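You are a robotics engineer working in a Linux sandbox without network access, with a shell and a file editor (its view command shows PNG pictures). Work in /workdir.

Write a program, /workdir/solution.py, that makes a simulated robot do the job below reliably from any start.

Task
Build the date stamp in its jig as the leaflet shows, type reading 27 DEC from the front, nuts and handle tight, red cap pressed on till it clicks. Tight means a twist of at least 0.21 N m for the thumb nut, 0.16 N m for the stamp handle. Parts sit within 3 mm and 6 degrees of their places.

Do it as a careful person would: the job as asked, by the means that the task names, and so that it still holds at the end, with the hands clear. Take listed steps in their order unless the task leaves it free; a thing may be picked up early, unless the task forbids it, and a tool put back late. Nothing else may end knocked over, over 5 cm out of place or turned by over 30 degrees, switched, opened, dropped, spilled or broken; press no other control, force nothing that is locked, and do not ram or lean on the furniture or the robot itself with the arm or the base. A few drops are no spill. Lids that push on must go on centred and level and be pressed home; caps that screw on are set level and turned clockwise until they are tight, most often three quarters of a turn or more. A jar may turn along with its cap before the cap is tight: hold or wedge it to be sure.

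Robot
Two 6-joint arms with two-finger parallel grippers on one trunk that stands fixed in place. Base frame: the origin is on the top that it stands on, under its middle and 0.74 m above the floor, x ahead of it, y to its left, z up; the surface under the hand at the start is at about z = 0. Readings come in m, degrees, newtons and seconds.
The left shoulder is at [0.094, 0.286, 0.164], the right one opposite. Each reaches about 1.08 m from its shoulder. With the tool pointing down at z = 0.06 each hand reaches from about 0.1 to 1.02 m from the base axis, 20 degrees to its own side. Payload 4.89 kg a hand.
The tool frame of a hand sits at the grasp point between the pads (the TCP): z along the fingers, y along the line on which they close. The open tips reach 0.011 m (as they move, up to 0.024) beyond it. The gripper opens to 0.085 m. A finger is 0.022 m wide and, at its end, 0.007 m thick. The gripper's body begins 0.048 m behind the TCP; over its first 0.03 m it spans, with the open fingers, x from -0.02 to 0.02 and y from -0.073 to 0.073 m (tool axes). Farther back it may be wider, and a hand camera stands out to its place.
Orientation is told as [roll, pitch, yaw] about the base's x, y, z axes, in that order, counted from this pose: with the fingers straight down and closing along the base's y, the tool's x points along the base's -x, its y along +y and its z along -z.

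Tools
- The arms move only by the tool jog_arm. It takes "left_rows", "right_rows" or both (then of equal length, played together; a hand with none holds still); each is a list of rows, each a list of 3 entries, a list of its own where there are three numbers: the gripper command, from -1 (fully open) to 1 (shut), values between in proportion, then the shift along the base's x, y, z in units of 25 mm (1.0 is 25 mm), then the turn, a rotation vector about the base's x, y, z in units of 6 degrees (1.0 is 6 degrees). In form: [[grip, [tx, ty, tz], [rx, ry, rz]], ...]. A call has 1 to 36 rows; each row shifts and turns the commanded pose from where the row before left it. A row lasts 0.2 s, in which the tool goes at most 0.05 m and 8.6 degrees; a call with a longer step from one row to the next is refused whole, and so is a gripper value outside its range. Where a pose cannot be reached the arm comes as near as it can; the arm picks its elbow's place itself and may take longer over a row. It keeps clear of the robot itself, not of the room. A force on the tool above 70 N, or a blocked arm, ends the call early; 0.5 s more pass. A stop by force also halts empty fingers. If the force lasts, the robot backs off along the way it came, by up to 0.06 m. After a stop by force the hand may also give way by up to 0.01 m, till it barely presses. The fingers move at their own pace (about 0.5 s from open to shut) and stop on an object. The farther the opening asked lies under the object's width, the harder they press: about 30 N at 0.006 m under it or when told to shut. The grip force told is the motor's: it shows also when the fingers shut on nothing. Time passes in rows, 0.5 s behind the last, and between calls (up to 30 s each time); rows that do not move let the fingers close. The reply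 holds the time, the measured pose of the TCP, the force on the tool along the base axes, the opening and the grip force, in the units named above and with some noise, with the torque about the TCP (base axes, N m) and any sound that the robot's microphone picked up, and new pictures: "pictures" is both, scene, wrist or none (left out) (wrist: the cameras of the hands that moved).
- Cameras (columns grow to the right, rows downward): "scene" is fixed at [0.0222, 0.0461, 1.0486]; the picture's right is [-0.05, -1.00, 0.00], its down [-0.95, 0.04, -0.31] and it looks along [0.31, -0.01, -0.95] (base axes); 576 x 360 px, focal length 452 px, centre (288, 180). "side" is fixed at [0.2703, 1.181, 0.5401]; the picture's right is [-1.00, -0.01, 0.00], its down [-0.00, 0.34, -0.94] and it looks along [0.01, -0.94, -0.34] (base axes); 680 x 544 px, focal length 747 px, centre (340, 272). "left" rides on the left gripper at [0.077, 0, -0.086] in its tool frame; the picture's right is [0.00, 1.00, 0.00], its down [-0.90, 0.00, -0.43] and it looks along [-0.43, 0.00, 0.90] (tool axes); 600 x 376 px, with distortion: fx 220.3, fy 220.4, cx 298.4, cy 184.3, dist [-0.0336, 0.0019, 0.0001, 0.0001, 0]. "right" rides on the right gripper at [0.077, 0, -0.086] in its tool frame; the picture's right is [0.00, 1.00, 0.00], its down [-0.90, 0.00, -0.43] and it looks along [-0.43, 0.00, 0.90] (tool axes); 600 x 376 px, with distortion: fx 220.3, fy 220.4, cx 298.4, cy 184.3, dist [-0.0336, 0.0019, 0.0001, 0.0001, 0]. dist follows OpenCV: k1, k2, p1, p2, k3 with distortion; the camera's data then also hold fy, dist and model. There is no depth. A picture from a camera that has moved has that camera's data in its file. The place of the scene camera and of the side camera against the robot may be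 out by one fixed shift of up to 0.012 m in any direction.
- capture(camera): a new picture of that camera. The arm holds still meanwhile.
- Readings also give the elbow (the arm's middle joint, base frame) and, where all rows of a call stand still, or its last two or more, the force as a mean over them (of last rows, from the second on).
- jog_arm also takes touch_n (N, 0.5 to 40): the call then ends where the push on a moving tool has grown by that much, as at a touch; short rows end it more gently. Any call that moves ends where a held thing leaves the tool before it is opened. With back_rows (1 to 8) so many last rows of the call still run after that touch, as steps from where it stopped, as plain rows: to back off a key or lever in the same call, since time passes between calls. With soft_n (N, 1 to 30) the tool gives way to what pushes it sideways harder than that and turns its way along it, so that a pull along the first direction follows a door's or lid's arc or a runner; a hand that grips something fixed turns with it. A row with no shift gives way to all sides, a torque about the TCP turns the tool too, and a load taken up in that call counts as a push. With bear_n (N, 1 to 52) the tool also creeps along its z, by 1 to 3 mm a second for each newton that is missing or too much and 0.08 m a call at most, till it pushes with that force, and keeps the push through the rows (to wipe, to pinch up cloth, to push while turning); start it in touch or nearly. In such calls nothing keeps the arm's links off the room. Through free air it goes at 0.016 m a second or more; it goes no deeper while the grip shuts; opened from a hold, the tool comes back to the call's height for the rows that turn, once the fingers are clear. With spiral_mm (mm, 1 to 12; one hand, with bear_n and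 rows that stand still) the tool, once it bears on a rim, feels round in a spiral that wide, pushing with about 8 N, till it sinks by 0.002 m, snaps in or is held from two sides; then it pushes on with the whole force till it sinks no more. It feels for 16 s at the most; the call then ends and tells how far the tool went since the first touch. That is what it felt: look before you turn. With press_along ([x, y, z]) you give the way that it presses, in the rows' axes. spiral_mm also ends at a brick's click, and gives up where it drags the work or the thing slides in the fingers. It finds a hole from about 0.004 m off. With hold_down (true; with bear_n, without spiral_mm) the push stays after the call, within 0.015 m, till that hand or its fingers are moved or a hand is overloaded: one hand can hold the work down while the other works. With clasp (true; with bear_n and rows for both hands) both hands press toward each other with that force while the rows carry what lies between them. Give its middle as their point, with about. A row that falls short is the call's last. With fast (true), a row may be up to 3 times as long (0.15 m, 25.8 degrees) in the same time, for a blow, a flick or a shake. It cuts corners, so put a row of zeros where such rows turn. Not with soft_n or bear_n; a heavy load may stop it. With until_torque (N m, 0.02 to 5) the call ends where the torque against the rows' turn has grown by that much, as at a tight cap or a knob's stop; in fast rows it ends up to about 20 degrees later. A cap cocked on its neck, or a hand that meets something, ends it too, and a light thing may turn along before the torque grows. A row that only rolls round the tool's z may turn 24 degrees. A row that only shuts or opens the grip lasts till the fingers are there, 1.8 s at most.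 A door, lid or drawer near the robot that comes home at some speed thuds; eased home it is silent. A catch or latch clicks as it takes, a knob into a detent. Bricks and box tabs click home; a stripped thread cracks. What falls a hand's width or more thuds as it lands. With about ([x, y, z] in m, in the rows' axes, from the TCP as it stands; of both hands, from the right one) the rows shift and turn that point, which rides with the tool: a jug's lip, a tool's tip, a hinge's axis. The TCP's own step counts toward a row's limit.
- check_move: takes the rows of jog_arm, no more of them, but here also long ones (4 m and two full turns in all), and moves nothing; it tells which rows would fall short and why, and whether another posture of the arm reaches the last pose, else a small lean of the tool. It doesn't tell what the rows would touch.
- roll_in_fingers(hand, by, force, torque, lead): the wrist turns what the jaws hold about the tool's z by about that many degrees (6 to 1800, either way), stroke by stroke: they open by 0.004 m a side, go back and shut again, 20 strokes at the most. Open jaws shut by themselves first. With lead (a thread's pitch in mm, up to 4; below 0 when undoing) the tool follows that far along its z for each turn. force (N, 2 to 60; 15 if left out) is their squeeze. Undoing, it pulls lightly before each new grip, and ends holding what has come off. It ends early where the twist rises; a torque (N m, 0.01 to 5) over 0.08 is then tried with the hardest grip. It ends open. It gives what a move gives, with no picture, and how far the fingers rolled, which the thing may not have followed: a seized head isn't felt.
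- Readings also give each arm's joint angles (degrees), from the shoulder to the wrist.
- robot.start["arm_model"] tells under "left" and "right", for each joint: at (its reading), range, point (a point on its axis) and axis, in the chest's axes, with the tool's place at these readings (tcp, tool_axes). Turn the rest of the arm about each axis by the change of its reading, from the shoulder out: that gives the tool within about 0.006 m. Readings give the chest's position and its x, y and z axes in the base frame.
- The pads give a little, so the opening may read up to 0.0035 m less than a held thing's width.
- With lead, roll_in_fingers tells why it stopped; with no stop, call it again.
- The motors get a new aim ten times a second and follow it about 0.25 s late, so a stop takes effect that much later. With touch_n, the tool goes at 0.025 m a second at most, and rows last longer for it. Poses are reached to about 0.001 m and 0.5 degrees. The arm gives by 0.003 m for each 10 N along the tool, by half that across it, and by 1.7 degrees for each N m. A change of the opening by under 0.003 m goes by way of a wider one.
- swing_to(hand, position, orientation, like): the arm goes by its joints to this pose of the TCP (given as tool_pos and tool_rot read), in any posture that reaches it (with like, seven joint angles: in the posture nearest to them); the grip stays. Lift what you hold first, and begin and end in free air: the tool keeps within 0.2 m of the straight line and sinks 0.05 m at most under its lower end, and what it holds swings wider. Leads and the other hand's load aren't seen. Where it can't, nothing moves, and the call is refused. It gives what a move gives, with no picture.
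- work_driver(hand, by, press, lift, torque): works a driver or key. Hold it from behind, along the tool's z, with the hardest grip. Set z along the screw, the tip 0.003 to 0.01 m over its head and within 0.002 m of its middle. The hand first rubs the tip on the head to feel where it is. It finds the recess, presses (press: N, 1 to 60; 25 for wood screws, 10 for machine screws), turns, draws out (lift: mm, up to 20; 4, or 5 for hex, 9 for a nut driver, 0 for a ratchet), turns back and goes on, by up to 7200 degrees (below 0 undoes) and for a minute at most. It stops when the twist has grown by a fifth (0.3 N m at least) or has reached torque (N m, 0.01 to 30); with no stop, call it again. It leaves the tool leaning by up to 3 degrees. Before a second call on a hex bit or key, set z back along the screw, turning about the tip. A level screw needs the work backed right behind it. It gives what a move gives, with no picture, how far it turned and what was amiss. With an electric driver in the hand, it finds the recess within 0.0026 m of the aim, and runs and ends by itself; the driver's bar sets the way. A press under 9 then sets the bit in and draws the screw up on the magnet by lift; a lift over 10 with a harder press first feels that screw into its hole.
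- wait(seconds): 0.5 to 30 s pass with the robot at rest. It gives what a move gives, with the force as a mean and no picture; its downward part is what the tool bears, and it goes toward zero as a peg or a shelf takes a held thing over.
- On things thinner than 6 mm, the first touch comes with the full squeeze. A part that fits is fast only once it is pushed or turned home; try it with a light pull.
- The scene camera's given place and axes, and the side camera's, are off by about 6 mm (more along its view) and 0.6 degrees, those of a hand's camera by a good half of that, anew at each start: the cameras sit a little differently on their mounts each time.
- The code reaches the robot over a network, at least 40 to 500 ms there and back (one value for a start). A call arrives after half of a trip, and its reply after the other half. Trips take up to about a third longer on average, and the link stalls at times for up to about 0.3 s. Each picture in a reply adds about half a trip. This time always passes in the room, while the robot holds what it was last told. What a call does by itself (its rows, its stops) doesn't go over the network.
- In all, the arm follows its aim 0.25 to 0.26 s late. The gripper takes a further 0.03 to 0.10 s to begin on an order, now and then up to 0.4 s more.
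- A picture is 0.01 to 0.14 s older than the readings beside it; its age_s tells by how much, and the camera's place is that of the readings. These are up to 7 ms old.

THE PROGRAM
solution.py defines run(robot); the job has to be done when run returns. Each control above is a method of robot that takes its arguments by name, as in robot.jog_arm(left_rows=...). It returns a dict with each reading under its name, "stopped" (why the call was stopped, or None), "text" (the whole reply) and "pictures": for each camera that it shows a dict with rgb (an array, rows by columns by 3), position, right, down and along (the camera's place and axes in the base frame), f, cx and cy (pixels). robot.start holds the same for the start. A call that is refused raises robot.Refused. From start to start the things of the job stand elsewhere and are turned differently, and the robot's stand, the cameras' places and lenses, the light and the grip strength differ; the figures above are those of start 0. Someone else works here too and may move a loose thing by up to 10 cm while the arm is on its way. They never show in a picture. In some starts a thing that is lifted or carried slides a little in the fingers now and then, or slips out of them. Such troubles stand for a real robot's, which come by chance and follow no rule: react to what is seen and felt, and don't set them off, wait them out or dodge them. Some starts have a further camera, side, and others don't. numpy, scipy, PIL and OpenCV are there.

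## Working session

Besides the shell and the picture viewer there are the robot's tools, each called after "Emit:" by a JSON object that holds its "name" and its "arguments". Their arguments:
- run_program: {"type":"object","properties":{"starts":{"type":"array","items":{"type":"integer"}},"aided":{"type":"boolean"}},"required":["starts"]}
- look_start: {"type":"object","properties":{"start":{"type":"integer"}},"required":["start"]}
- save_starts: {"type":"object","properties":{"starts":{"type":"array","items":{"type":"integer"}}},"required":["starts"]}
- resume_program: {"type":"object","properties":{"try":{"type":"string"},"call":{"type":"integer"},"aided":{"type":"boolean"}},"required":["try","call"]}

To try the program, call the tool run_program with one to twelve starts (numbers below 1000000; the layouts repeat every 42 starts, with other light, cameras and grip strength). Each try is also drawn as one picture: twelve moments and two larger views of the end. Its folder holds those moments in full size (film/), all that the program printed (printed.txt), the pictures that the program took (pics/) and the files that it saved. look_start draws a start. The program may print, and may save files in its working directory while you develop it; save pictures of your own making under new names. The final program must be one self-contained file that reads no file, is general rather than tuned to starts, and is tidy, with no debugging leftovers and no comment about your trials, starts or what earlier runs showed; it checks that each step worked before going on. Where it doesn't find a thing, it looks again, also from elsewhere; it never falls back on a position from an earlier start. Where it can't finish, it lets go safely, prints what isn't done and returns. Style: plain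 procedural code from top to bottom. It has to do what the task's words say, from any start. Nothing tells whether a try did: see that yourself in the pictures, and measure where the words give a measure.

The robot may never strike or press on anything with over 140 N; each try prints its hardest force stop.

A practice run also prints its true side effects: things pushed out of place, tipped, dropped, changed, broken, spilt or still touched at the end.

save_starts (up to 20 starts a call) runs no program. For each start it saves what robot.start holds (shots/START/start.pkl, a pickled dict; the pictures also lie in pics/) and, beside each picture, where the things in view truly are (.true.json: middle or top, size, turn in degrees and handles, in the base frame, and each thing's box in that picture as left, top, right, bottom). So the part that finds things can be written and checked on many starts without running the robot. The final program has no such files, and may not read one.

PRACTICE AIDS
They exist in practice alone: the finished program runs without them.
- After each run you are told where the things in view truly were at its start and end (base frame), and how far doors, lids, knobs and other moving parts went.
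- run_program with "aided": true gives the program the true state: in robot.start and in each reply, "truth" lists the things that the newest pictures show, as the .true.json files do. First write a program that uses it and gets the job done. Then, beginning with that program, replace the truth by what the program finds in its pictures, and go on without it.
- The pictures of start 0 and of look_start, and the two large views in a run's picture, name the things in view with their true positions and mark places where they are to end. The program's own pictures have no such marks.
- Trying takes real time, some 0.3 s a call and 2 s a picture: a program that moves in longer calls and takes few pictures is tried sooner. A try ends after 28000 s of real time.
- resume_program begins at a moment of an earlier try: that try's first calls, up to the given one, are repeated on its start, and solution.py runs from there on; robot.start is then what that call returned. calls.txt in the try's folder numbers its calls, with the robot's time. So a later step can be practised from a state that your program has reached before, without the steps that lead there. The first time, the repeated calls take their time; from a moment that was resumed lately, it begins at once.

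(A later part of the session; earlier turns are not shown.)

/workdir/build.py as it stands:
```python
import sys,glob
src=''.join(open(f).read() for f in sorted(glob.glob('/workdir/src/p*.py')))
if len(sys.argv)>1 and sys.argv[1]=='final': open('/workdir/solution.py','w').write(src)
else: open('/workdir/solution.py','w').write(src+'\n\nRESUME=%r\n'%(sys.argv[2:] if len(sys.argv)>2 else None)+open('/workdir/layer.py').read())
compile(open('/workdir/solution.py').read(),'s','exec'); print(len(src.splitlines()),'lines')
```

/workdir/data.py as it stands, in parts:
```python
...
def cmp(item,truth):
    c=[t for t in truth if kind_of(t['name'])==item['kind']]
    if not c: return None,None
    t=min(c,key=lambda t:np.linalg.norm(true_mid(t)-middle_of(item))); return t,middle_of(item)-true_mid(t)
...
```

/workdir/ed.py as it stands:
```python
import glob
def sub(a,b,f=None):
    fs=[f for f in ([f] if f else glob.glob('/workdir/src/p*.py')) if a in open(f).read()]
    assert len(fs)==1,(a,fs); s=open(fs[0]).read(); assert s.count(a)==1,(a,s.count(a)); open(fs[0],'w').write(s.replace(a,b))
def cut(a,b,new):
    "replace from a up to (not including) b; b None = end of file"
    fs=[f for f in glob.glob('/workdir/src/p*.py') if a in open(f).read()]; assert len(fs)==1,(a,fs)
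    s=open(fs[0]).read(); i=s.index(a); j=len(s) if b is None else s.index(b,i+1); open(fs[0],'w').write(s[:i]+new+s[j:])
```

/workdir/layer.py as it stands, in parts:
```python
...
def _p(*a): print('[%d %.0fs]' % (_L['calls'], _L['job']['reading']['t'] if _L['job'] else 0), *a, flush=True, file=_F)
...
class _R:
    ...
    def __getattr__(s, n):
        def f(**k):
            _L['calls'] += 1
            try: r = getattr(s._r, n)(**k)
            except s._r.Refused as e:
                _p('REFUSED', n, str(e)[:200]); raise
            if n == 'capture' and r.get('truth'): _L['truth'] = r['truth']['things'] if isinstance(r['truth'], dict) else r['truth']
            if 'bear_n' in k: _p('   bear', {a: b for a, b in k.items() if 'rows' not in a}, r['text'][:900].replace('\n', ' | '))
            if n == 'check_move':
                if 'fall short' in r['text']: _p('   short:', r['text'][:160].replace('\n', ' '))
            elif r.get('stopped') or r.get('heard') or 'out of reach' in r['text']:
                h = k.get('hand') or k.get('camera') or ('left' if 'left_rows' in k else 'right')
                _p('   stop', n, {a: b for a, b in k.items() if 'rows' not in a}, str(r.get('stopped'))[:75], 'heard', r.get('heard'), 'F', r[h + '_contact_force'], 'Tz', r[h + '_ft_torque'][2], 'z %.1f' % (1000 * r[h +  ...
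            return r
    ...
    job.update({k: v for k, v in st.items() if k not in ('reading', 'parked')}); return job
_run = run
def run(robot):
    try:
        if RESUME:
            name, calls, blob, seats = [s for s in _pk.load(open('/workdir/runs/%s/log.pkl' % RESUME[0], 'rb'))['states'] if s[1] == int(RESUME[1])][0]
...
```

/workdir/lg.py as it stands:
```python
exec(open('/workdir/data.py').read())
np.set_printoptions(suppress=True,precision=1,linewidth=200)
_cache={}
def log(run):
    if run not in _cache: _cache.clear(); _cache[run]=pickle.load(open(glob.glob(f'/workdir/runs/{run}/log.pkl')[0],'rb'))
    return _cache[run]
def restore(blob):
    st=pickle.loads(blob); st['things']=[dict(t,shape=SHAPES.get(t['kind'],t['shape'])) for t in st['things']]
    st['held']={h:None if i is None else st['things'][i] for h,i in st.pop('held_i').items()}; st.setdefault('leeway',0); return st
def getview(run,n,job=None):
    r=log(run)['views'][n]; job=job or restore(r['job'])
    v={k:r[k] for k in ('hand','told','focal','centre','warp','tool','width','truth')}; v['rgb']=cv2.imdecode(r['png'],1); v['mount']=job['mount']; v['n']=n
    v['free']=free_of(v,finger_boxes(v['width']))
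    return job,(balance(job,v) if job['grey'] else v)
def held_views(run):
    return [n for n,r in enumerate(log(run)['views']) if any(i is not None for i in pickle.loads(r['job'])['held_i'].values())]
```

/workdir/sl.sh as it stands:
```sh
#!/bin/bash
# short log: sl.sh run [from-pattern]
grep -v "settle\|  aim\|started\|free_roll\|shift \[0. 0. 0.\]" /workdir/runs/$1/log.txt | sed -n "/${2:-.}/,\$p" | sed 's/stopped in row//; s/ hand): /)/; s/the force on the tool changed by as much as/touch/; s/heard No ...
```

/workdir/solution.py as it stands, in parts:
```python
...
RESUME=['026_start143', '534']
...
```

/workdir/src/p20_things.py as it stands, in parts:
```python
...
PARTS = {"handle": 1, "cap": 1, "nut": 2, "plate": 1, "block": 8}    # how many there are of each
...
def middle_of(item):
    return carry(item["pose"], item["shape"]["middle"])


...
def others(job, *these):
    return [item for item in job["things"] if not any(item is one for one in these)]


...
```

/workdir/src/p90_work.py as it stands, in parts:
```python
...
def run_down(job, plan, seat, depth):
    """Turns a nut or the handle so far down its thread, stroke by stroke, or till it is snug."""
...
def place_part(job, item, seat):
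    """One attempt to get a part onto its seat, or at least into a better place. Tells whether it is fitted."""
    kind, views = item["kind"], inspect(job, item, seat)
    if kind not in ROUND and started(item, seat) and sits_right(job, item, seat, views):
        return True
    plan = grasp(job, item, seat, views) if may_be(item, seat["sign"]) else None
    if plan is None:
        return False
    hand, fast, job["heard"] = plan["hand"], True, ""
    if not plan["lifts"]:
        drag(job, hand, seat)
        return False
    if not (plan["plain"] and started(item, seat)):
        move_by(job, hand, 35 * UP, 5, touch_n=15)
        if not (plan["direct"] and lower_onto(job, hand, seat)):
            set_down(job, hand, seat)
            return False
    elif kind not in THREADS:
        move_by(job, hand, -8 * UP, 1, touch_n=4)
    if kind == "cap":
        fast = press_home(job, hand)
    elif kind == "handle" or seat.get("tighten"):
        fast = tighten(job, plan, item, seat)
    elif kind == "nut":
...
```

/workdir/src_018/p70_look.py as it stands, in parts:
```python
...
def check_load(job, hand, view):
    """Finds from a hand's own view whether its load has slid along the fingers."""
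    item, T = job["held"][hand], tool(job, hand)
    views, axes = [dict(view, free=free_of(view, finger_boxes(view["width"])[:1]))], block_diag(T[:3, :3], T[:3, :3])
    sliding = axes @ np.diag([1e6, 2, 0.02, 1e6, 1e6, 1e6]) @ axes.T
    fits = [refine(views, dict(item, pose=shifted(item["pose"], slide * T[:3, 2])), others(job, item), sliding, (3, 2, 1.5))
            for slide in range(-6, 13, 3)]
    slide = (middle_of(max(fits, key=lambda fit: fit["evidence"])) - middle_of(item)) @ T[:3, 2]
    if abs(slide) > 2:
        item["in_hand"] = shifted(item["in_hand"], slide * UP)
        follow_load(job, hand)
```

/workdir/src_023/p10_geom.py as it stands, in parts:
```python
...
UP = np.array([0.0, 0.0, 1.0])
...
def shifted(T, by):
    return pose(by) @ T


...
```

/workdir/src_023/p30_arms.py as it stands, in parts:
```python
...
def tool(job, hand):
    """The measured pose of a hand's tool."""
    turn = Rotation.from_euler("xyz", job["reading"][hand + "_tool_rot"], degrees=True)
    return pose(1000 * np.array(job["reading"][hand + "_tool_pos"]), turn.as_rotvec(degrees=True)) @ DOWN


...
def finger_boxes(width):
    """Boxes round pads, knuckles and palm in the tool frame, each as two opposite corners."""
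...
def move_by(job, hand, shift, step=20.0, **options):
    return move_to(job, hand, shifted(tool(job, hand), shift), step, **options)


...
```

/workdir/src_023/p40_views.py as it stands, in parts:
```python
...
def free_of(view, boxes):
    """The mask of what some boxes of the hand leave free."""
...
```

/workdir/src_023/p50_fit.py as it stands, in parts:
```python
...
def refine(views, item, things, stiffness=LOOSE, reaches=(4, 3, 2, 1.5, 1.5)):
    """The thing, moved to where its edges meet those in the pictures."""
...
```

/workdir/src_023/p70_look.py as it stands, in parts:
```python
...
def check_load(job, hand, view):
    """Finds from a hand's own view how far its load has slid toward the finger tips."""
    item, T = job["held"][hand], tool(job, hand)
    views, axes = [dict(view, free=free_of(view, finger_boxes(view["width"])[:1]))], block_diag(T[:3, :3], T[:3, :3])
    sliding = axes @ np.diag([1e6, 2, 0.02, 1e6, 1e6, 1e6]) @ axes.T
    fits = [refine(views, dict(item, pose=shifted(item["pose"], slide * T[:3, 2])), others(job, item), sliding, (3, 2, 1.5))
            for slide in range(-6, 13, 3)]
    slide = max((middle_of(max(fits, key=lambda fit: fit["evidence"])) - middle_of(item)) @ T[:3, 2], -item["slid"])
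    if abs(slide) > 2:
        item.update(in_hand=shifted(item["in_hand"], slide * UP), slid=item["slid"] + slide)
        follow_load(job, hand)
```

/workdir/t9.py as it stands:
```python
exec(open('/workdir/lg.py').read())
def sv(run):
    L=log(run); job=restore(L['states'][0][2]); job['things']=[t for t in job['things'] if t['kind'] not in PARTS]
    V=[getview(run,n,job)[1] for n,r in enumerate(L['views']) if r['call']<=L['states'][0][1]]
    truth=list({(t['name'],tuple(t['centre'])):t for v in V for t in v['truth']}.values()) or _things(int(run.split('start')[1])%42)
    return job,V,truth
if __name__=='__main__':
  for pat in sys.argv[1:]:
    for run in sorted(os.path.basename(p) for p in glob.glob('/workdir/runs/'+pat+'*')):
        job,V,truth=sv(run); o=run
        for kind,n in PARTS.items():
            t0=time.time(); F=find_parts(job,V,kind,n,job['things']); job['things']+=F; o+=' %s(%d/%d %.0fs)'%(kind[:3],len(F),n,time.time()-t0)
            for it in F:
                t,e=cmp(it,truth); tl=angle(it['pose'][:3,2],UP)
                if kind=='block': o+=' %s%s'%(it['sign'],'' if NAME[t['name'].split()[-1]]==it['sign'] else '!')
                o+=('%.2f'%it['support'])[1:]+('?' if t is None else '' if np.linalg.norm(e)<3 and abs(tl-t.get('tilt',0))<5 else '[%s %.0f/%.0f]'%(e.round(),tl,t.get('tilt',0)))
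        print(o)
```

View /workdir/v/a.png

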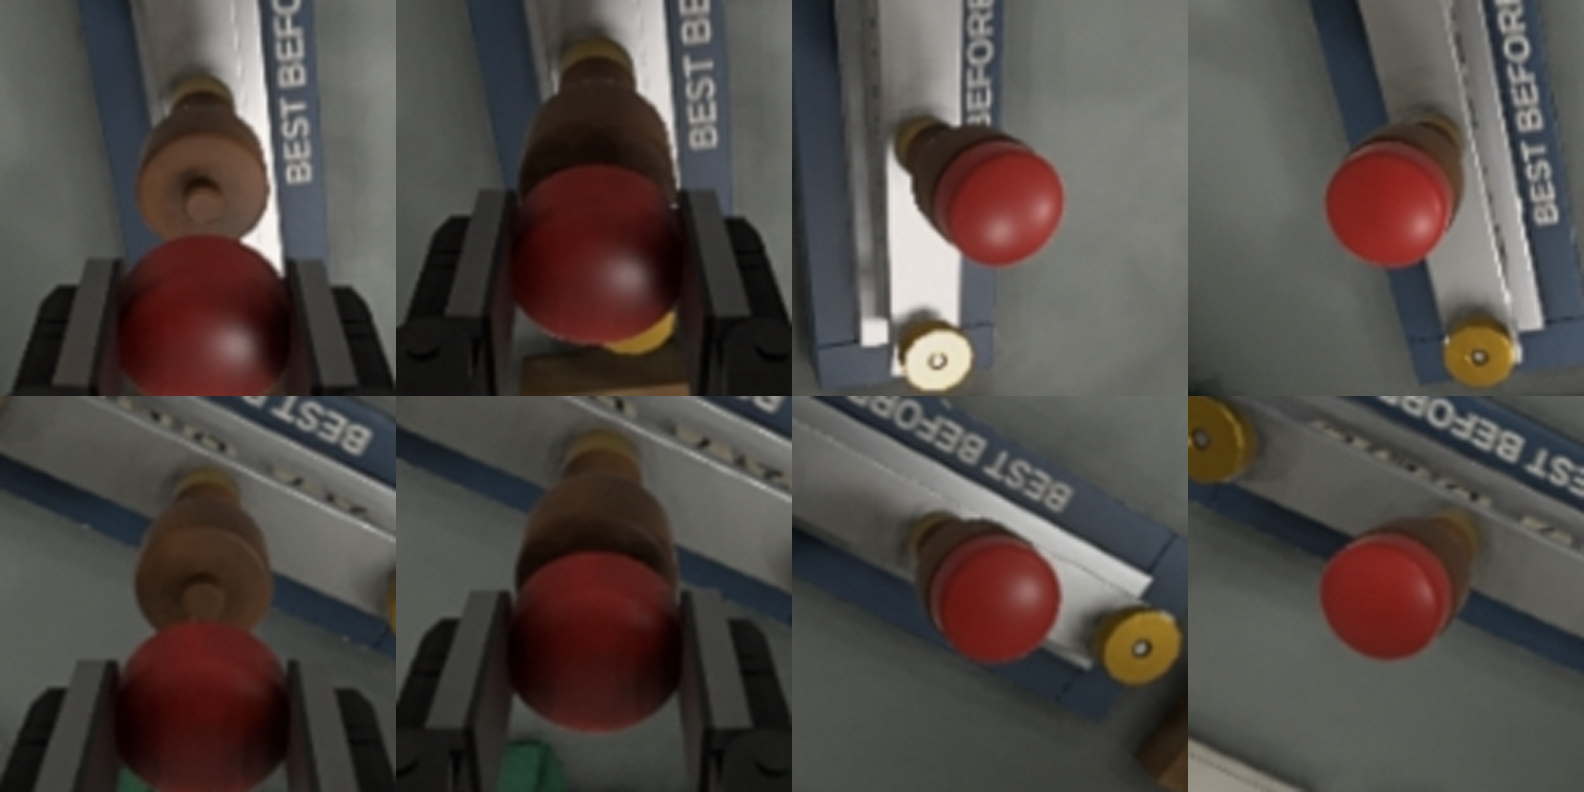

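```bash
cd /workdir; cat > t33.py <<'E'
exec(open('/workdir/lg.py').read())
rows=[]
for run in sorted(os.path.basename(p) for pat in ('020','025','026') for p in glob.glob('/workdir/runs/'+pat+'*')):
    for n in held_views(run):
        job,view=getview(run,n); hand=view['hand']; item=job['held'][hand]
        if item is None: continue
        T=tool(job,hand)
        t,e=cmp(item,view['truth'])
        if t is None: continue
        true=-(T[:3,:3].T@e)
        views, axes = [dict(view, free=free_of(view, finger_boxes(view["width"])[:1]))], block_diag(T[:3, :3], T[:3, :3])
        sliding = axes @ np.diag([1e6, 2, 0.02, 1e6, 1e6, 1e6]) @ axes.T
        fits = [refine(views, dict(item, pose=shifted(item["pose"], slide * T[:3, 2])), others(job, item), sliding, (3, 2, 1.5)) for slide in range(-6, 13, 3)]
        b=max(fits, key=lambda fit: fit["evidence"]); slide=(middle_of(b) - middle_of(item)) @ T[:3, 2]
        rows.append((run,n,item['kind'],true,slide,item['slid'],b['support'],b['evidence']-fits[2]['evidence']))
        if np.abs(true).max()>1.7 or abs(slide)>2: print(run,n,item['kind'],'true',true,'tilt',t['tilt'],'fit %.1f slid %.1f s%.2f gain %.0f'%rows[-1][4:])
print(len(rows))
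for k in PARTS: 
    d=np.array([r[4]-r[3][2] for r in rows if r[2]==k]); print(k,len(d),'err mean %.2f sd %.2f min %.1f max %.1f'%(d.mean(),d.std(),d.min(),d.max()))
E
python3 t33.py
```

```text
020_start112 65 plate true [-0.4  0.2 -2.5] tilt 0 fit -0.7 slid 2.0 s0.75 gain 0
020_start117 24 block true [-0.1  0.4  2.5] tilt 0 fit 2.1 slid 0.0 s0.67 gain 0
020_start117 67 plate true [-0.5  0.5  2.4] tilt 0 fit 1.9 slid 0.0 s0.86 gain 0
020_start117 68 plate true [0.1 0.4 1.9] tilt 0 fit 1.7 slid 0.0 s0.79 gain 0
020_start121 48 block true [ 0.   0.1 -0.5] tilt 0 fit -5.8 slid 0.0 s0.57 gain 6
020_start122 58 block true [ 0.   0.1 -0. ] tilt 0 fit -2.2 slid 0.0 s0.61 gain 1
020_start122 68 plate true [-1.1  0.1 -0.2] tilt 5 fit -2.0 slid 0.0 s0.81 gain 1
020_start86 24 block true [ 1.  -0.2  3.4] tilt 0 fit 3.3 slid 0.0 s0.65 gain 38
020_start86 45 block true [1.3 0.1 1.9] tilt 0 fit 2.4 slid 0.0 s0.59 gain 0
020_start86 55 block true [0.2 0.1 2.8] tilt 0 fit 1.9 slid 0.0 s0.55 gain 5
020_start86 56 block true [ 1.  -0.3  3.1] tilt 1 fit 2.2 slid 0.0 s0.60 gain 14
020_start86 65 plate true [0.4 0.4 0.2] tilt 0 fit -2.3 slid 0.0 s0.79 gain 0
020_start86 84 nut true [-0.5  0.3  2.7] tilt 0 fit 1.5 slid 0.0 s0.77 gain 0
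020_start86 85 nut true [-0.2 -0.4  2.7] tilt 1 fit 1.3 slid 0.0 s0.76 gain 0
020_start92 67 plate true [ 0.1 -0.4  2.8] tilt 0 fit 2.4 slid 0.0 s0.75 gain 0
020_start92 68 plate true [0.8 0.4 0.1] tilt 0 fit -2.3 slid 2.5 s0.80 gain 0
020_start98 43 block true [ 0.2 -0.   3. ] tilt 0 fit 3.2 slid 0.0 s0.61 gain 17
020_start98 52 block true [0.1 0.4 5.4] tilt 0 fit 5.2 slid 0.0 s0.62 gain 9
020_start98 103 handle true [-0.2 -0.3 -0.5] tilt 0 fit -2.3 slid 0.0 s0.53 gain 1
020_start98 104 handle true [-0.3  0.5  0.1] tilt 1 fit -2.5 slid 0.0 s0.53 gain 2
025_start133 80 plate true [ 1.1 -0.3  1.7] tilt 3 fit 1.9 slid 0.0 s0.78 gain 4
025_start133 81 plate true [ 0.4 -0.5  1.8] tilt 3 fit -3.5 slid 0.0 s0.72 gain 0
025_start133 82 plate true [ 0.8 -0.6  2. ] tilt 3 fit -1.8 slid 0.0 s0.72 gain 0
025_start135 24 block true [ 0.2 -0.3  2.2] tilt 0 fit 0.6 slid 0.0 s0.58 gain 0
025_start135 25 block true [-0.2 -0.1  1.8] tilt 0 fit 1.9 slid 0.0 s0.59 gain 0
025_start135 118 cap true [-0.7  0.3 -2.8] tilt 0 fit -2.4 slid 0.0 s0.83 gain 0
025_start135 119 cap true [ 0.5  0.1 -2.8] tilt 0 fit -2.4 slid 0.0 s0.78 gain 0
025_start137 42 block true [ 0.5 -0.1  2.3] tilt 0 fit 2.1 slid 0.0 s0.63 gain 0
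025_start138 45 block true [ 0.4  0.3 -1. ] tilt 0 fit -2.5 slid 0.0 s0.62 gain 10
025_start138 65 plate true [-0.4  0.3  0.4] tilt 1 fit -2.6 slid 0.0 s0.74 gain 0
025_start138 87 nut true [-0.5  0.3 -0.3] tilt 1 fit -2.1 slid 0.0 s0.75 gain 1
025_start139 103 plate true [ 0.3 -0.1 -0.2] tilt 0 fit -2.3 slid 0.0 s0.83 gain 0
026_start143 61 plate true [-0.4  0.9  1.3] tilt 4 fit 6.9 slid 0.0 s0.78 gain 3
026_start143 62 plate true [-0.9  0.4 -5.9] tilt 4 fit -6.3 slid 6.9 s0.76 gain 3
026_start143 107 cap true [ 0.5  0.2 -4.8] tilt 1 fit -4.9 slid 0.0 s0.80 gain 7
026_start143 108 cap true [ 0.6 -0.3 -4.5] tilt 0 fit -4.4 slid 0.0 s0.76 gain 0
026_start144 24 block true [-0.5  0.4  2.9] tilt 0 fit 2.6 slid 0.0 s0.62 gain 0
026_start145 62 plate true [-0.6 -0.1  0. ] tilt 6 fit -3.5 slid 0.0 s0.72 gain 0
026_start147 65 block true [ 0.4  0.4 -0. ] tilt 1 fit -2.7 slid 0.0 s0.61 gain 0
026_start147 84 plate true [0.9 0.2 0.4] tilt 0 fit -4.3 slid 0.0 s0.78 gain 0
026_start148 24 block true [ 0.9 -0.1  5. ] tilt 1 fit 4.5 slid 0.0 s0.63 gain 32
026_start148 34 block true [-0.  -0.4  3.5] tilt 0 fit 3.8 slid 0.0 s0.62 gain 38
026_start148 48 block true [-0.1  0.3 -0.1] tilt 0 fit -4.5 slid 0.0 s0.52 gain 3
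026_start148 65 plate true [ 0.4 -0.1  0.5] tilt 0 fit -5.8 slid 0.0 s0.73 gain 6
026_start148 81 nut true [ 2.  -0.   0.6] tilt 12 fit 1.4 slid 0.0 s0.70 gain 0
026_start149 35 block true [0.1 0.  0.3] tilt 0 fit -2.7 slid 0.0 s0.59 gain 9
026_start149 61 plate true [-0.2 -0.4  1.5] tilt 2 fit 2.0 slid 0.0 s0.76 gain 5
026_start150 54 block true [ 0.4 -0.4  2.2] tilt 1 fit 0.8 slid 0.0 s0.59 gain 0
026_start150 55 block true [ 0.6 -0.4  2.8] tilt 1 fit 3.6 slid 0.0 s0.61 gain 14
026_start150 80 plate true [-0.2 -0.  -0.3] tilt 0 fit -6.2 slid 0.0 s0.70 gain 0
026_start150 102 nut true [-0.5  0.2 -1.4] tilt 17 fit -2.1 slid 0.0 s0.50 gain 0
026_start150 103 nut true [-0.8  0.1 -0.9] tilt 17 fit -2.5 slid 0.0 s0.48 gain 0
026_start151 38 block true [0.1 0.1 4.1] tilt 0 fit 4.9 slid 0.0 s0.66 gain 26
026_start151 39 block true [ 0.7 -0.6  1.5] tilt 0 fit 2.0 slid 4.9 s0.66 gain 0
026_start151 55 block true [-0.1  0.2 -0.1] tilt 1 fit -3.5 slid 0.0 s0.61 gain 5
026_start151 64 plate true [-0.3 -0.4  2.7] tilt 0 fit 2.2 slid 0.0 s0.85 gain 0
479
handle 48 err mean -0.17 sd 0.66 min -2.6 max 0.8
cap 46 err mean 0.02 sd 0.51 min -1.1 max 0.7
nut 96 err mean -0.35 sd 0.65 min -1.9 max 1.1
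plate 49 err mean -0.74 sd 2.08 min -6.3 max 5.6
block 240 err mean -0.41 sd 0.86 min -5.3 max 1.1
```

```bash
cd /workdir; cat > e1.py <<'E'
exec(open('/workdir/ed.py').read())
sub('''    """Finds from a hand's own view how far its load has slid toward the finger tips."""''',
    '''    """Finds from a hand's own view how far its load has slid toward the finger tips; the cap may also ride up."""''')
sub('''    slide = max((middle_of(max(fits, key=lambda fit: fit["evidence"])) - middle_of(item)) @ T[:3, 2], -item["slid"])
''','''    slide = (middle_of(max(fits, key=lambda fit: fit["evidence"])) - middle_of(item)) @ T[:3, 2]
    slide = slide if item["kind"] == "cap" else max(slide, -item["slid"])
''')
s=open('layer.py').read()
s=s.replace("_run = run\n","""_run = run
if RESUME and RESUME[0] == 'inject':
    exec(open('/workdir/' + RESUME[1]).read()); RESUME = None
""")
open('layer.py','w').write(s)
E
python3 e1.py
cat > inj1.py <<'E'
_first = {'press': True, 'handle': True}
_ph, _ti = press_home, tighten
def press_home(job, hand):
    if _first.pop('press', 0): _p('INJECT no press'); return False
    return _ph(job, hand)
def tighten(job, plan, item, seat):
    if item['kind'] == 'handle' and _first.pop('handle', 0):
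        _p('INJECT no tighten'); run_down(job, plan, seat, 2.0); return False
    return _ti(job, plan, item, seat)
E
python3 build.py dev inject inj1.py; timeout 550 python3 t9.py 025_start133 026_start147 020_start92 020_start122 018_start77 2>&1 | cut -c1-330
```

```text
1879 lines
025_start133 han(1/1 2s).64 cap(1/1 2s).96 nut(2/2 1s).79.79 pla(1/1 2s).69 blo(7/8 6s) N.82 E.81 5.81 C.78 D.78 2.77 7.72
026_start147 han(1/1 1s).69 cap(1/1 2s).96 nut(2/2 1s).81.80 pla(1/1 2s).86 blo(8/8 5s) E.87 1.85 7.80 D.79 C.78 2.77 5.77 N.76
020_start92 han(1/1 1s).63 cap(1/1 2s).85 nut(2/2 1s).83.77 pla(1/1 3s).79 blo(8/8 8s) E.85 5.84 1.84 N.82 D.79 C.78 2.72 7.70
020_start122 han(1/1 1s).68 cap(1/1 2s).81 nut(2/2 1s).77.75 pla(1/1 2s).76 blo(8/8 5s) 5.84 E.84 7.81 D.81 N.81 1.76 C.71 2.70
018_start77 han(1/1 1s).67 cap(1/1 2s).90[[-0. -1. -1.] 24/19] nut(2/2 1s).81.75 pla(1/1 11s).59 blo(8/8 8s) E.84 C.81 1.81 N.81 D.78 5.77 7.73 7!.58
```

Emit:
{"name": "run_program", "arguments": {"starts": [143,156], "aided": true}}

```text
start 143: the simulator could not run this start; take another

start 156: the simulator could not run this start; take another
```

```bash
cd /workdir; ls runs | tail -3; mkdir -p /tmp/x && cd /tmp/x && python3 -c "
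exec(open('/workdir/solution.py').read()); print(RESUME, run, press_home)"; df -h /workdir /tmp | cat; du -sh /workdir/runs; free -m
```

```text
027_start143
028_start143
028_start156
None <function run at 0x7f92f66893a0> <function press_home at 0x7f92f66894e0>
Filesystem      Size  Used Avail Use% Mounted on
/dev/vda        252G  8.0G   74G  10% /
/dev/vda        252G  8.0G   74G  10% /
6.4G	/workdir/runs
               total        used        free      shared  buff/cache   available
Mem:            3987         406        3335          13         483        3580
Swap:              0           0           0
```

```bash
cd /workdir; ls -la runs/028_start143 runs/028_start156; tail -5 runs/028_start*/log.txt 2>/dev/null | cut -c1-200; du -sh runs/* | sort -h | tail -5
```

```text
runs/028_start143:
total 86536
drwxr-xr-x  4 agent agent     4096 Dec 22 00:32 .
drwxr-xr-x 84 agent agent     4096 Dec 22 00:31 ..
drwxr-xr-x  2 agent agent    36864 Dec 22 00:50 .link
-rw-r--r--  1 agent agent 88404725 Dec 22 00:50 log.pkl
-rw-r--r--  1 agent agent    28776 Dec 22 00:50 log.txt
drwxr-xr-x  2 agent agent    12288 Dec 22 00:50 pics
-rw-r--r--  1 agent agent      201 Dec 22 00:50 printed.txt
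-rw-r--r--  1 agent agent   102555 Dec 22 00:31 solution.py

runs/028_start156:
total 79456
drwxr-xr-x  4 agent agent     4096 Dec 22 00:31 .
drwxr-xr-x 84 agent agent     4096 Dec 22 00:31 ..
drwxr-xr-x  2 agent agent    36864 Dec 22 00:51 .link
-rw-r--r--  1 agent agent 81148398 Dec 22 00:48 log.pkl
-rw-r--r--  1 agent agent    35163 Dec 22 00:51 log.txt
drwxr-xr-x  2 agent agent    12288 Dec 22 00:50 pics
-rw-r--r--  1 agent agent      185 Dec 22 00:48 printed.txt
-rw-r--r--  1 agent agent   102555 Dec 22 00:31 solution.py
170M	runs/027_start143
198M	runs/020_start112
236M	runs/019_start71
263M	runs/019_start70
263M	runs/026_start143
```

```bash
cd /workdir; for r in 028_start143 028_start156; do cat runs/$r/printed.txt; ./sl.sh $r "== install handle" 260 | tail -50; done
```

```text
type block 2: fitted
type block 7: fitted
type block D: fitted
type block E: fitted
type block C: fitted
top plate: fitted
left thumb nut: fitted
right thumb nut: fitted
handle: fitted
red cap: fitted
[524 787s]  grasp width 33.3 in_hand [-0.1  0.  68.5]
[531 801s]   load v98 shift [0.  0.  2.7] turn [0. 0. 0.]  ERR [-0.3 -0.2  0.5] tilt 0 Fz -0.1
[533 802s]    stop jog_arm {'touch_n': 4}  4 (right)touch   F [1.6, -0.6, -0.8] Tz -0.03 z 146.0  
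[534 804s]    bear {'bear_n': 8, 'spiral_mm': 3} t: 821.4 | left_tool_pos: [0.3802, 0.4413, 0.3321] | left_tool_rot: [0.2, 0.2, 0.1] | left_contact_force: [-0.1, -0.1, 0.3] | left_mean force: [0.02, 0.03, 0.0] | left_ft_torque: [-0.03, 0.02, -0.02] | left_grip
[538 824s]    stop jog_arm {'touch_n': 4}  4 (right)touch   F [-0.9, -0.3, -0.2] Tz 0.04 z 146.6  
[539 826s]    bear {'bear_n': 8, 'spiral_mm': 3} t: 829.5 | left_tool_pos: [0.3802, 0.4412, 0.332] | left_tool_rot: [0.2, 0.2, 0.0] | left_contact_force: [0.9, -0.7, -0.2] | left_mean force: [0.06, -0.09, 0.03] | left_ft_torque: [0.0, 0.05, -0.01] | left_gripp
[539 826s]    stop jog_arm {'bear_n': 8, 'spiral_mm': 3}  3 (right)it sank and bears again, or is held from two  F [-0.1, -0.3, 0.9] Tz 0.0 z 138.6  
[539 830s]  lower_onto True
[539 830s] INJECT no tighten
[545 852s]  run_down 2.0 z 134.7
[553 858s]  sits_right v[100, 101] False [0.2 3.9 0. ]  ERR [0.3 0.3 0.2] tilt 0
[553 858s]  plan cpu 0.1 right direct=True plain=True w34 open52 cost-0.0 lean 0 roll -114 grip [ 0.   0.  68.1]
[559 863s]  sight v[102, 103] handle at [309.2  -4.6 102.2] tilt 0 s0.64  ERR [0.2 0.4 0.2] tilt 0 cpu 0.2
[559 863s]  plan cpu 0.1 right direct=True plain=True w34 open52 cost-0.0 lean 0 roll -112 grip [ 0.   0.  68.1]
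[563 866s]  confirm handle at [309.2  -4.7 102.1] tilt 0 s0.65  ERR [0.2 0.3 0.1] tilt 0
[566 872s]  grasp width 34.0 in_hand [ 0.4  0.  67.7]
[579 908s]    stop jog_arm {'until_torque': 0.08}  15 (right)snug; the co  F [0.0, 0.5, -0.2] Tz -0.11 z 131.3  
[579 912s]  run_down 7.0 z 131.3
[580 912s]    stop roll_in_fingers {'hand': 'right', 'by': 540, 'lead': 1.25, 'torque': 0.22} the twist at the wrist rose to the torque asked for  F [-0.3, 0.1, -0.4] Tz 0.01 z 131.4  2.0
[580 923s]  tighten True
[588 929s]  sits_right v[105, 106] True [0.3 1.  0. ]  ERR [-0.2  0.2 -0.7] tilt 0
[588 929s] ==== step red cap real 1089 cpu 37
[588 929s] == install red cap
[588 929s]  plan cpu 0.4 right direct=False plain=False w31 open49 cost7.1 lean 12 roll 62 grip [-1.4 -1.2 26.7]
[594 936s]  sight v[107, 108] cap at [ 279.9 -372.6   15.5] tilt 0 s0.87  ERR [-0.1  0.4 -0.5] tilt 0 cpu 0.1
[594 936s]  plan cpu 0.1 right direct=False plain=False w31 open49 cost7.1 lean 12 roll 54 grip [-1.4 -1.2 26.7]
[598 940s]  confirm cap at [ 279.9 -372.6   15.5] tilt 0 s0.88  ERR [-0.1  0.4 -0.5] tilt 0
[602 946s]  grasp width 32.0 in_hand [-7.2  0.  25.9]
[607 952s]    stop jog_arm {'touch_n': 4}  13 (right)touch  F [0.3, 0.5, 1.4] Tz 0.02 z 26.9  
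[610 959s]  set_down [ 343.9 -479.9   55.6] cpu 0.3
[610 959s]  plan cpu 0.1 right direct=True plain=True w31 open49 cost-0.3 lean 0 roll 81 grip [ 0.   0.  25.8]
[616 963s]  sight v[110, 111] cap at [ 340.5 -481.9    7.5] tilt 0 s0.90  ERR [-0.5  0.1 -0.5] tilt 0 cpu 0.1
[616 963s]  plan cpu 0.1 right direct=True plain=True w31 open49 cost-0.3 lean 0 roll 119 grip [ 0.   0.  25.8]
[620 966s]  confirm cap at [ 340.5 -481.9    7.5] tilt 0 s0.92  ERR [-0.5  0.1 -0.5] tilt 0
[625 974s]  grasp width 31.6 in_hand [-0.2  0.  26.3]
[634 986s]    stop jog_arm {'touch_n': 4}  7 (right)touch   F [0.0, -0.4, 0.7] Tz 0.01 z 155.6  
[634 988s]  lower_onto True
[634 988s] INJECT no press
[643 995s]  sits_right v[115, 116] True [0.4 0.5 0. ]  ERR [-0.7  0.4 -0.5] tilt 0
[643 995s]  plan cpu 0.1 right direct=True plain=True w31 open49 cost-0.0 lean 0 roll 44 grip [ 0.   0.  25.8]
[649 1000s]  sight v[117, 118] cap at [309.4  -4.4 135.7] tilt 0 s0.91  ERR [-0.6  0.6 -1.3] tilt 0 cpu 0.4
[649 1000s]  plan cpu 0.1 right direct=True plain=True w31 open49 cost-0.0 lean 0 roll 44 grip [ 0.   0.  25.8]
[653 1004s]  confirm cap at [309.4  -4.4 135.6] tilt 0 s0.92  ERR [-0.6  0.6 -1.4] tilt 0
[656 1008s]  grasp width 31.9 in_hand [-0.6  0.  26.6]
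[657 1008s]    stop jog_arm {'touch_n': 4}  3 (right)touch   F [0.0, -0.4, 0.2] Tz -0.03 z 154.7  
[658 1010s]    bear {'bear_n': 16} t: 1012.2 | left_tool_pos: [0.3802, 0.4413, 0.3321] | left_tool_rot: [0.2, 0.2, 0.0] | left_contact_force: [-0.3, 0.0, -0.7] | left_mean force: [0.12, 0.28, -0.22] | left_ft_torque: [0.02, 0.0, 0.01] | left_gripper_width: 0.0
[658 1010s]    stop jog_arm {'bear_n': 16} None heard snap F [-0.5, -3.5, 14.9] Tz -0.04 z 153.3  
[658 1012s]  press_home True
[667 1020s]  sits_right v[120, 121] True [ 0.4 -0.6  0. ]  ERR [-0.6  0.1  0.5] tilt 0
[671 1025s] END real 1169 cpu 41 rss 462
type block 2: fitted
type block 7: fitted
type block D: fitted
type block E: fitted
type block C: fitted
top plate: fitted
left thumb nut: fitted
right thumb nut: fitted
handle: fitted
[578 887s]  sits_right v[107, 108] True [0.7 0.5 0. ]  ERR [-0.3  0.5 -0.7] tilt 0
[578 887s] ==== step red cap real 1063 cpu 49
[578 887s] == install red cap
[578 887s]  plan cpu 2.8 right direct=False plain=False w31 open49 cost6.5 lean 20 roll 125 grip [ 2.   3.5 25.4]
[584 897s]  sight v[109, 110] cap at [ 286.  -447.3   15.4] tilt 0 s0.85  ERR [-0.  -0.3 -0.6] tilt 0 cpu 0.1
[584 897s]  plan cpu 0.1 right direct=False plain=False w31 open49 cost7.1 lean 12 roll 53 grip [-1.4 -1.2 26.7]
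[588 900s]  confirm cap at [ 286.1 -447.2   15.6] tilt 0 s0.86  ERR [ 0.1 -0.2 -0.4] tilt 0
[592 906s]  grasp width 31.8 in_hand [-7.7  0.  26.7]
[597 910s]    stop jog_arm {'touch_n': 4}  13 (right)touch  F [-0.1, 0.5, -0.1] Tz 0.0 z 27.7  
[600 917s]  set_down [ 319.3 -533.5   57.2] cpu 0.2
[600 917s]  plan cpu 0.1 right direct=True plain=True w31 open49 cost-0.3 lean 0 roll 63 grip [ 0.   0.  25.8]
[606 921s]  sight v[112, 113] cap at [ 315.4 -533.7    7.5] tilt 0 s0.90  ERR [ 0.4  0.3 -0.5] tilt 0 cpu 0.1
[606 921s]  plan cpu 0.1 right direct=True plain=True w31 open49 cost-0.3 lean 0 roll 62 grip [ 0.   0.  25.8]
[610 924s]  confirm cap at [ 315.5 -533.8    7.5] tilt 0 s0.91  ERR [ 0.5  0.2 -0.5] tilt 0
[614 930s]  grasp width 31.7 in_hand [ 0.1  0.  26.4]
[622 940s]    stop jog_arm {'touch_n': 4}  6 (right)touch   F [1.0, 0.1, 0.3] Tz 0.01 z 160.8  
[623 942s]    bear {'bear_n': 8, 'spiral_mm': 3} t: 943.8 | left_tool_pos: [0.3801, 0.4399, 0.3304] | left_tool_rot: [0.2, 0.2, -0.3] | left_contact_force: [0.2, -0.2, 0.1] | left_mean force: [0.1, 0.14, 0.06] | left_ft_torque: [0.0, 0.0, 0.0] | left_gripper_w
[623 942s]    stop jog_arm {'bear_n': 8, 'spiral_mm': 3}  3 (right)it sank and bears again, or is held from two heard snap F [0.0, 0.0, 0.9] Tz 0.02 z 154.7  
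[623 944s]  lower_onto True
[623 944s] INJECT no press
[632 951s]  sits_right v[117, 118] True [ 0.3 -1.   0. ]  ERR [-0.5  0.5  0.5] tilt 0
[632 951s]  plan cpu 0.1 right direct=True plain=True w31 open49 cost-0.3 lean 0 roll 15 grip [ 0.   0.  25.8]
[638 955s]  sight v[119, 120] cap at [309.5 -54.6 135.5] tilt 0 s0.91  ERR [-0.5  0.4 -0.5] tilt 0 cpu 0.1
[638 955s]  plan cpu 0.1 right direct=True plain=True w31 open49 cost-0.3 lean 0 roll 20 grip [ 0.   0.  25.8]
[642 957s]  confirm cap at [309.6 -54.5 135.5] tilt 0 s0.92  ERR [-0.4  0.5 -0.5] tilt 0
[645 962s]  grasp width 32.0 in_hand [ 0.5  0.  26.1]
[646 962s]    stop jog_arm {'touch_n': 4}  3 (right)touch   F [2.3, 0.1, -0.6] Tz -0.03 z 154.1  
[647 964s]    bear {'bear_n': 16} t: 965.8 | left_tool_pos: [0.3801, 0.4399, 0.3305] | left_tool_rot: [0.2, 0.2, -0.3] | left_contact_force: [-0.1, 0.4, 0.9] | left_mean force: [-0.12, -0.01, 0.02] | left_ft_torque: [0.02, -0.01, -0.01] | left_gripper_width: 0
[648 966s]    bear {'bear_n': 24, 'spiral_mm': 2} t: 971.3 | left_tool_pos: [0.3801, 0.44, 0.3304] | left_tool_rot: [0.2, 0.2, -0.3] | left_contact_force: [0.3, -0.5, 0.5] | left_mean force: [-0.03, -0.13, 0.12] | left_ft_torque: [0.03, 0.0, 0.0] | left_grippe
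[648 966s]    stop jog_arm {'bear_n': 24, 'spiral_mm': 2}  8 (right)it sank and bears again, or is held from two  F [-0.2, 0.2, 0.5] Tz 0.04 z 153.2  
[648 971s]  press_home False
[657 978s]  sits_right v[122, 123] True [ 1.2 -1.1  0. ]  ERR [-0.6  0.6  0.5] tilt 0
[657 978s]  plan cpu 0.1 right direct=True plain=True w31 open49 cost-0.3 lean 0 roll 13 grip [ 0.   0.  25.8]
[663 982s]  sight v[124, 125] cap at [309.5 -55.6 135.5] tilt 0 s0.92  ERR [-0.5  0.4 -0.5] tilt 0 cpu 0.1
[663 982s]  plan cpu 0.1 right direct=True plain=True w31 open49 cost-0.3 lean 0 roll 16 grip [ 0.   0.  25.8]
[667 986s]  confirm cap at [309.4 -55.5 135.5] tilt 0 s0.93  ERR [-0.6  0.5 -0.5] tilt 0
[670 991s]  grasp width 31.9 in_hand [ 0.3  0.  25.8]
[671 991s]    stop jog_arm {'touch_n': 4}  4 (right)touch   F [-0.7, 0.1, -0.1] Tz -0.03 z 153.8  
[672 992s]    bear {'bear_n': 16} t: 994.6 | left_tool_pos: [0.3801, 0.44, 0.3305] | left_tool_rot: [0.2, 0.2, -0.3] | left_contact_force: [0.0, -0.3, 0.6] | left_mean force: [-0.15, -0.11, 0.23] | left_ft_torque: [-0.01, -0.01, 0.02] | left_gripper_width: 0.0
[673 995s]    bear {'bear_n': 24, 'spiral_mm': 2} t: 1002.5 | left_tool_pos: [0.3801, 0.4399, 0.3304] | left_tool_rot: [0.2, 0.2, -0.3] | left_contact_force: [-0.9, 0.1, -0.2] | left_mean force: [-0.02, -0.08, 0.0] | left_ft_torque: [-0.05, 0.01, -0.02] | left
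[673 995s]    stop jog_arm {'bear_n': 24, 'spiral_mm': 2}  8 (right)it sank and bears again, or is held from two  F [-0.4, -0.2, 0.8] Tz -0.04 z 151.6  
[673 1002s]  press_home False
[682 1009s]  sits_right v[127, 128] True [ 0.8 -0.7  0. ]  ERR [-0.   0.6  0.5] tilt 0
[682 1009s]  plan cpu 0.1 right direct=True plain=True w31 open49 cost-0.3 lean 0 roll 8 grip [ 0.   0.  25.8]
[688 1013s]  sight v[129, 130] cap at [309.  -54.4 135.5] tilt 0 s0.91  ERR [ 0.   0.6 -0.5] tilt 0 cpu 0.1
[688 1013s]  plan cpu 0.1 right direct=True plain=True w31 open49 cost-0.3 lean 0 roll 16 grip [ 0.   0.  25.8]
[692 1016s]  confirm cap at [309.2 -54.4 135.5] tilt 0 s0.92  ERR [ 0.2  0.6 -0.5] tilt 0
[695 1021s]  grasp width 32.1 in_hand [-1.   0.  25.9]
[696 1021s]    stop jog_arm {'touch_n': 4}  4 (right)touch   F [-0.9, -0.3, 0.4] Tz 0.02 z 153.9  
[697 1022s]    bear {'bear_n': 16} t: 1024.7 | left_tool_pos: [0.38, 0.4399, 0.3305] | left_tool_rot: [0.2, 0.2, -0.3] | left_contact_force: [0.4, 0.2, 0.7] | left_mean force: [0.07, 0.04, -0.06] | left_ft_torque: [0.03, -0.01, 0.01] | left_gripper_width: 0.04
```

```bash
cd /workdir; cat > e1.py <<'E'
exec(open('/workdir/ed.py').read())
sub('''    hand, fast, job["heard"] = plan["hand"], True, ""
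''','''    hand, fast = plan["hand"], True
''')
sub('''        move_by(job, hand, 35 * UP, 5, touch_n=15)
''','''        move_by(job, hand, 35 * UP, 5, touch_n=15)
        job["heard"] = ""
''')
s=open('layer.py').read()
s=s.replace("""r['text'][:900].replace('\\n', ' | '))""","""{a: b for a, b in r.items() if a.startswith('left' if 'left_rows' in k else 'right') and a.split('_', 1)[1] in ('tool_pos', 'contact_force')})""")
open('layer.py','w').write(s)
E
python3 e1.py; python3 build.py; rm -rf runs/0[01]*/pics runs/028*; du -sh runs
```

```text
1880 lines
5.3G	runs
```

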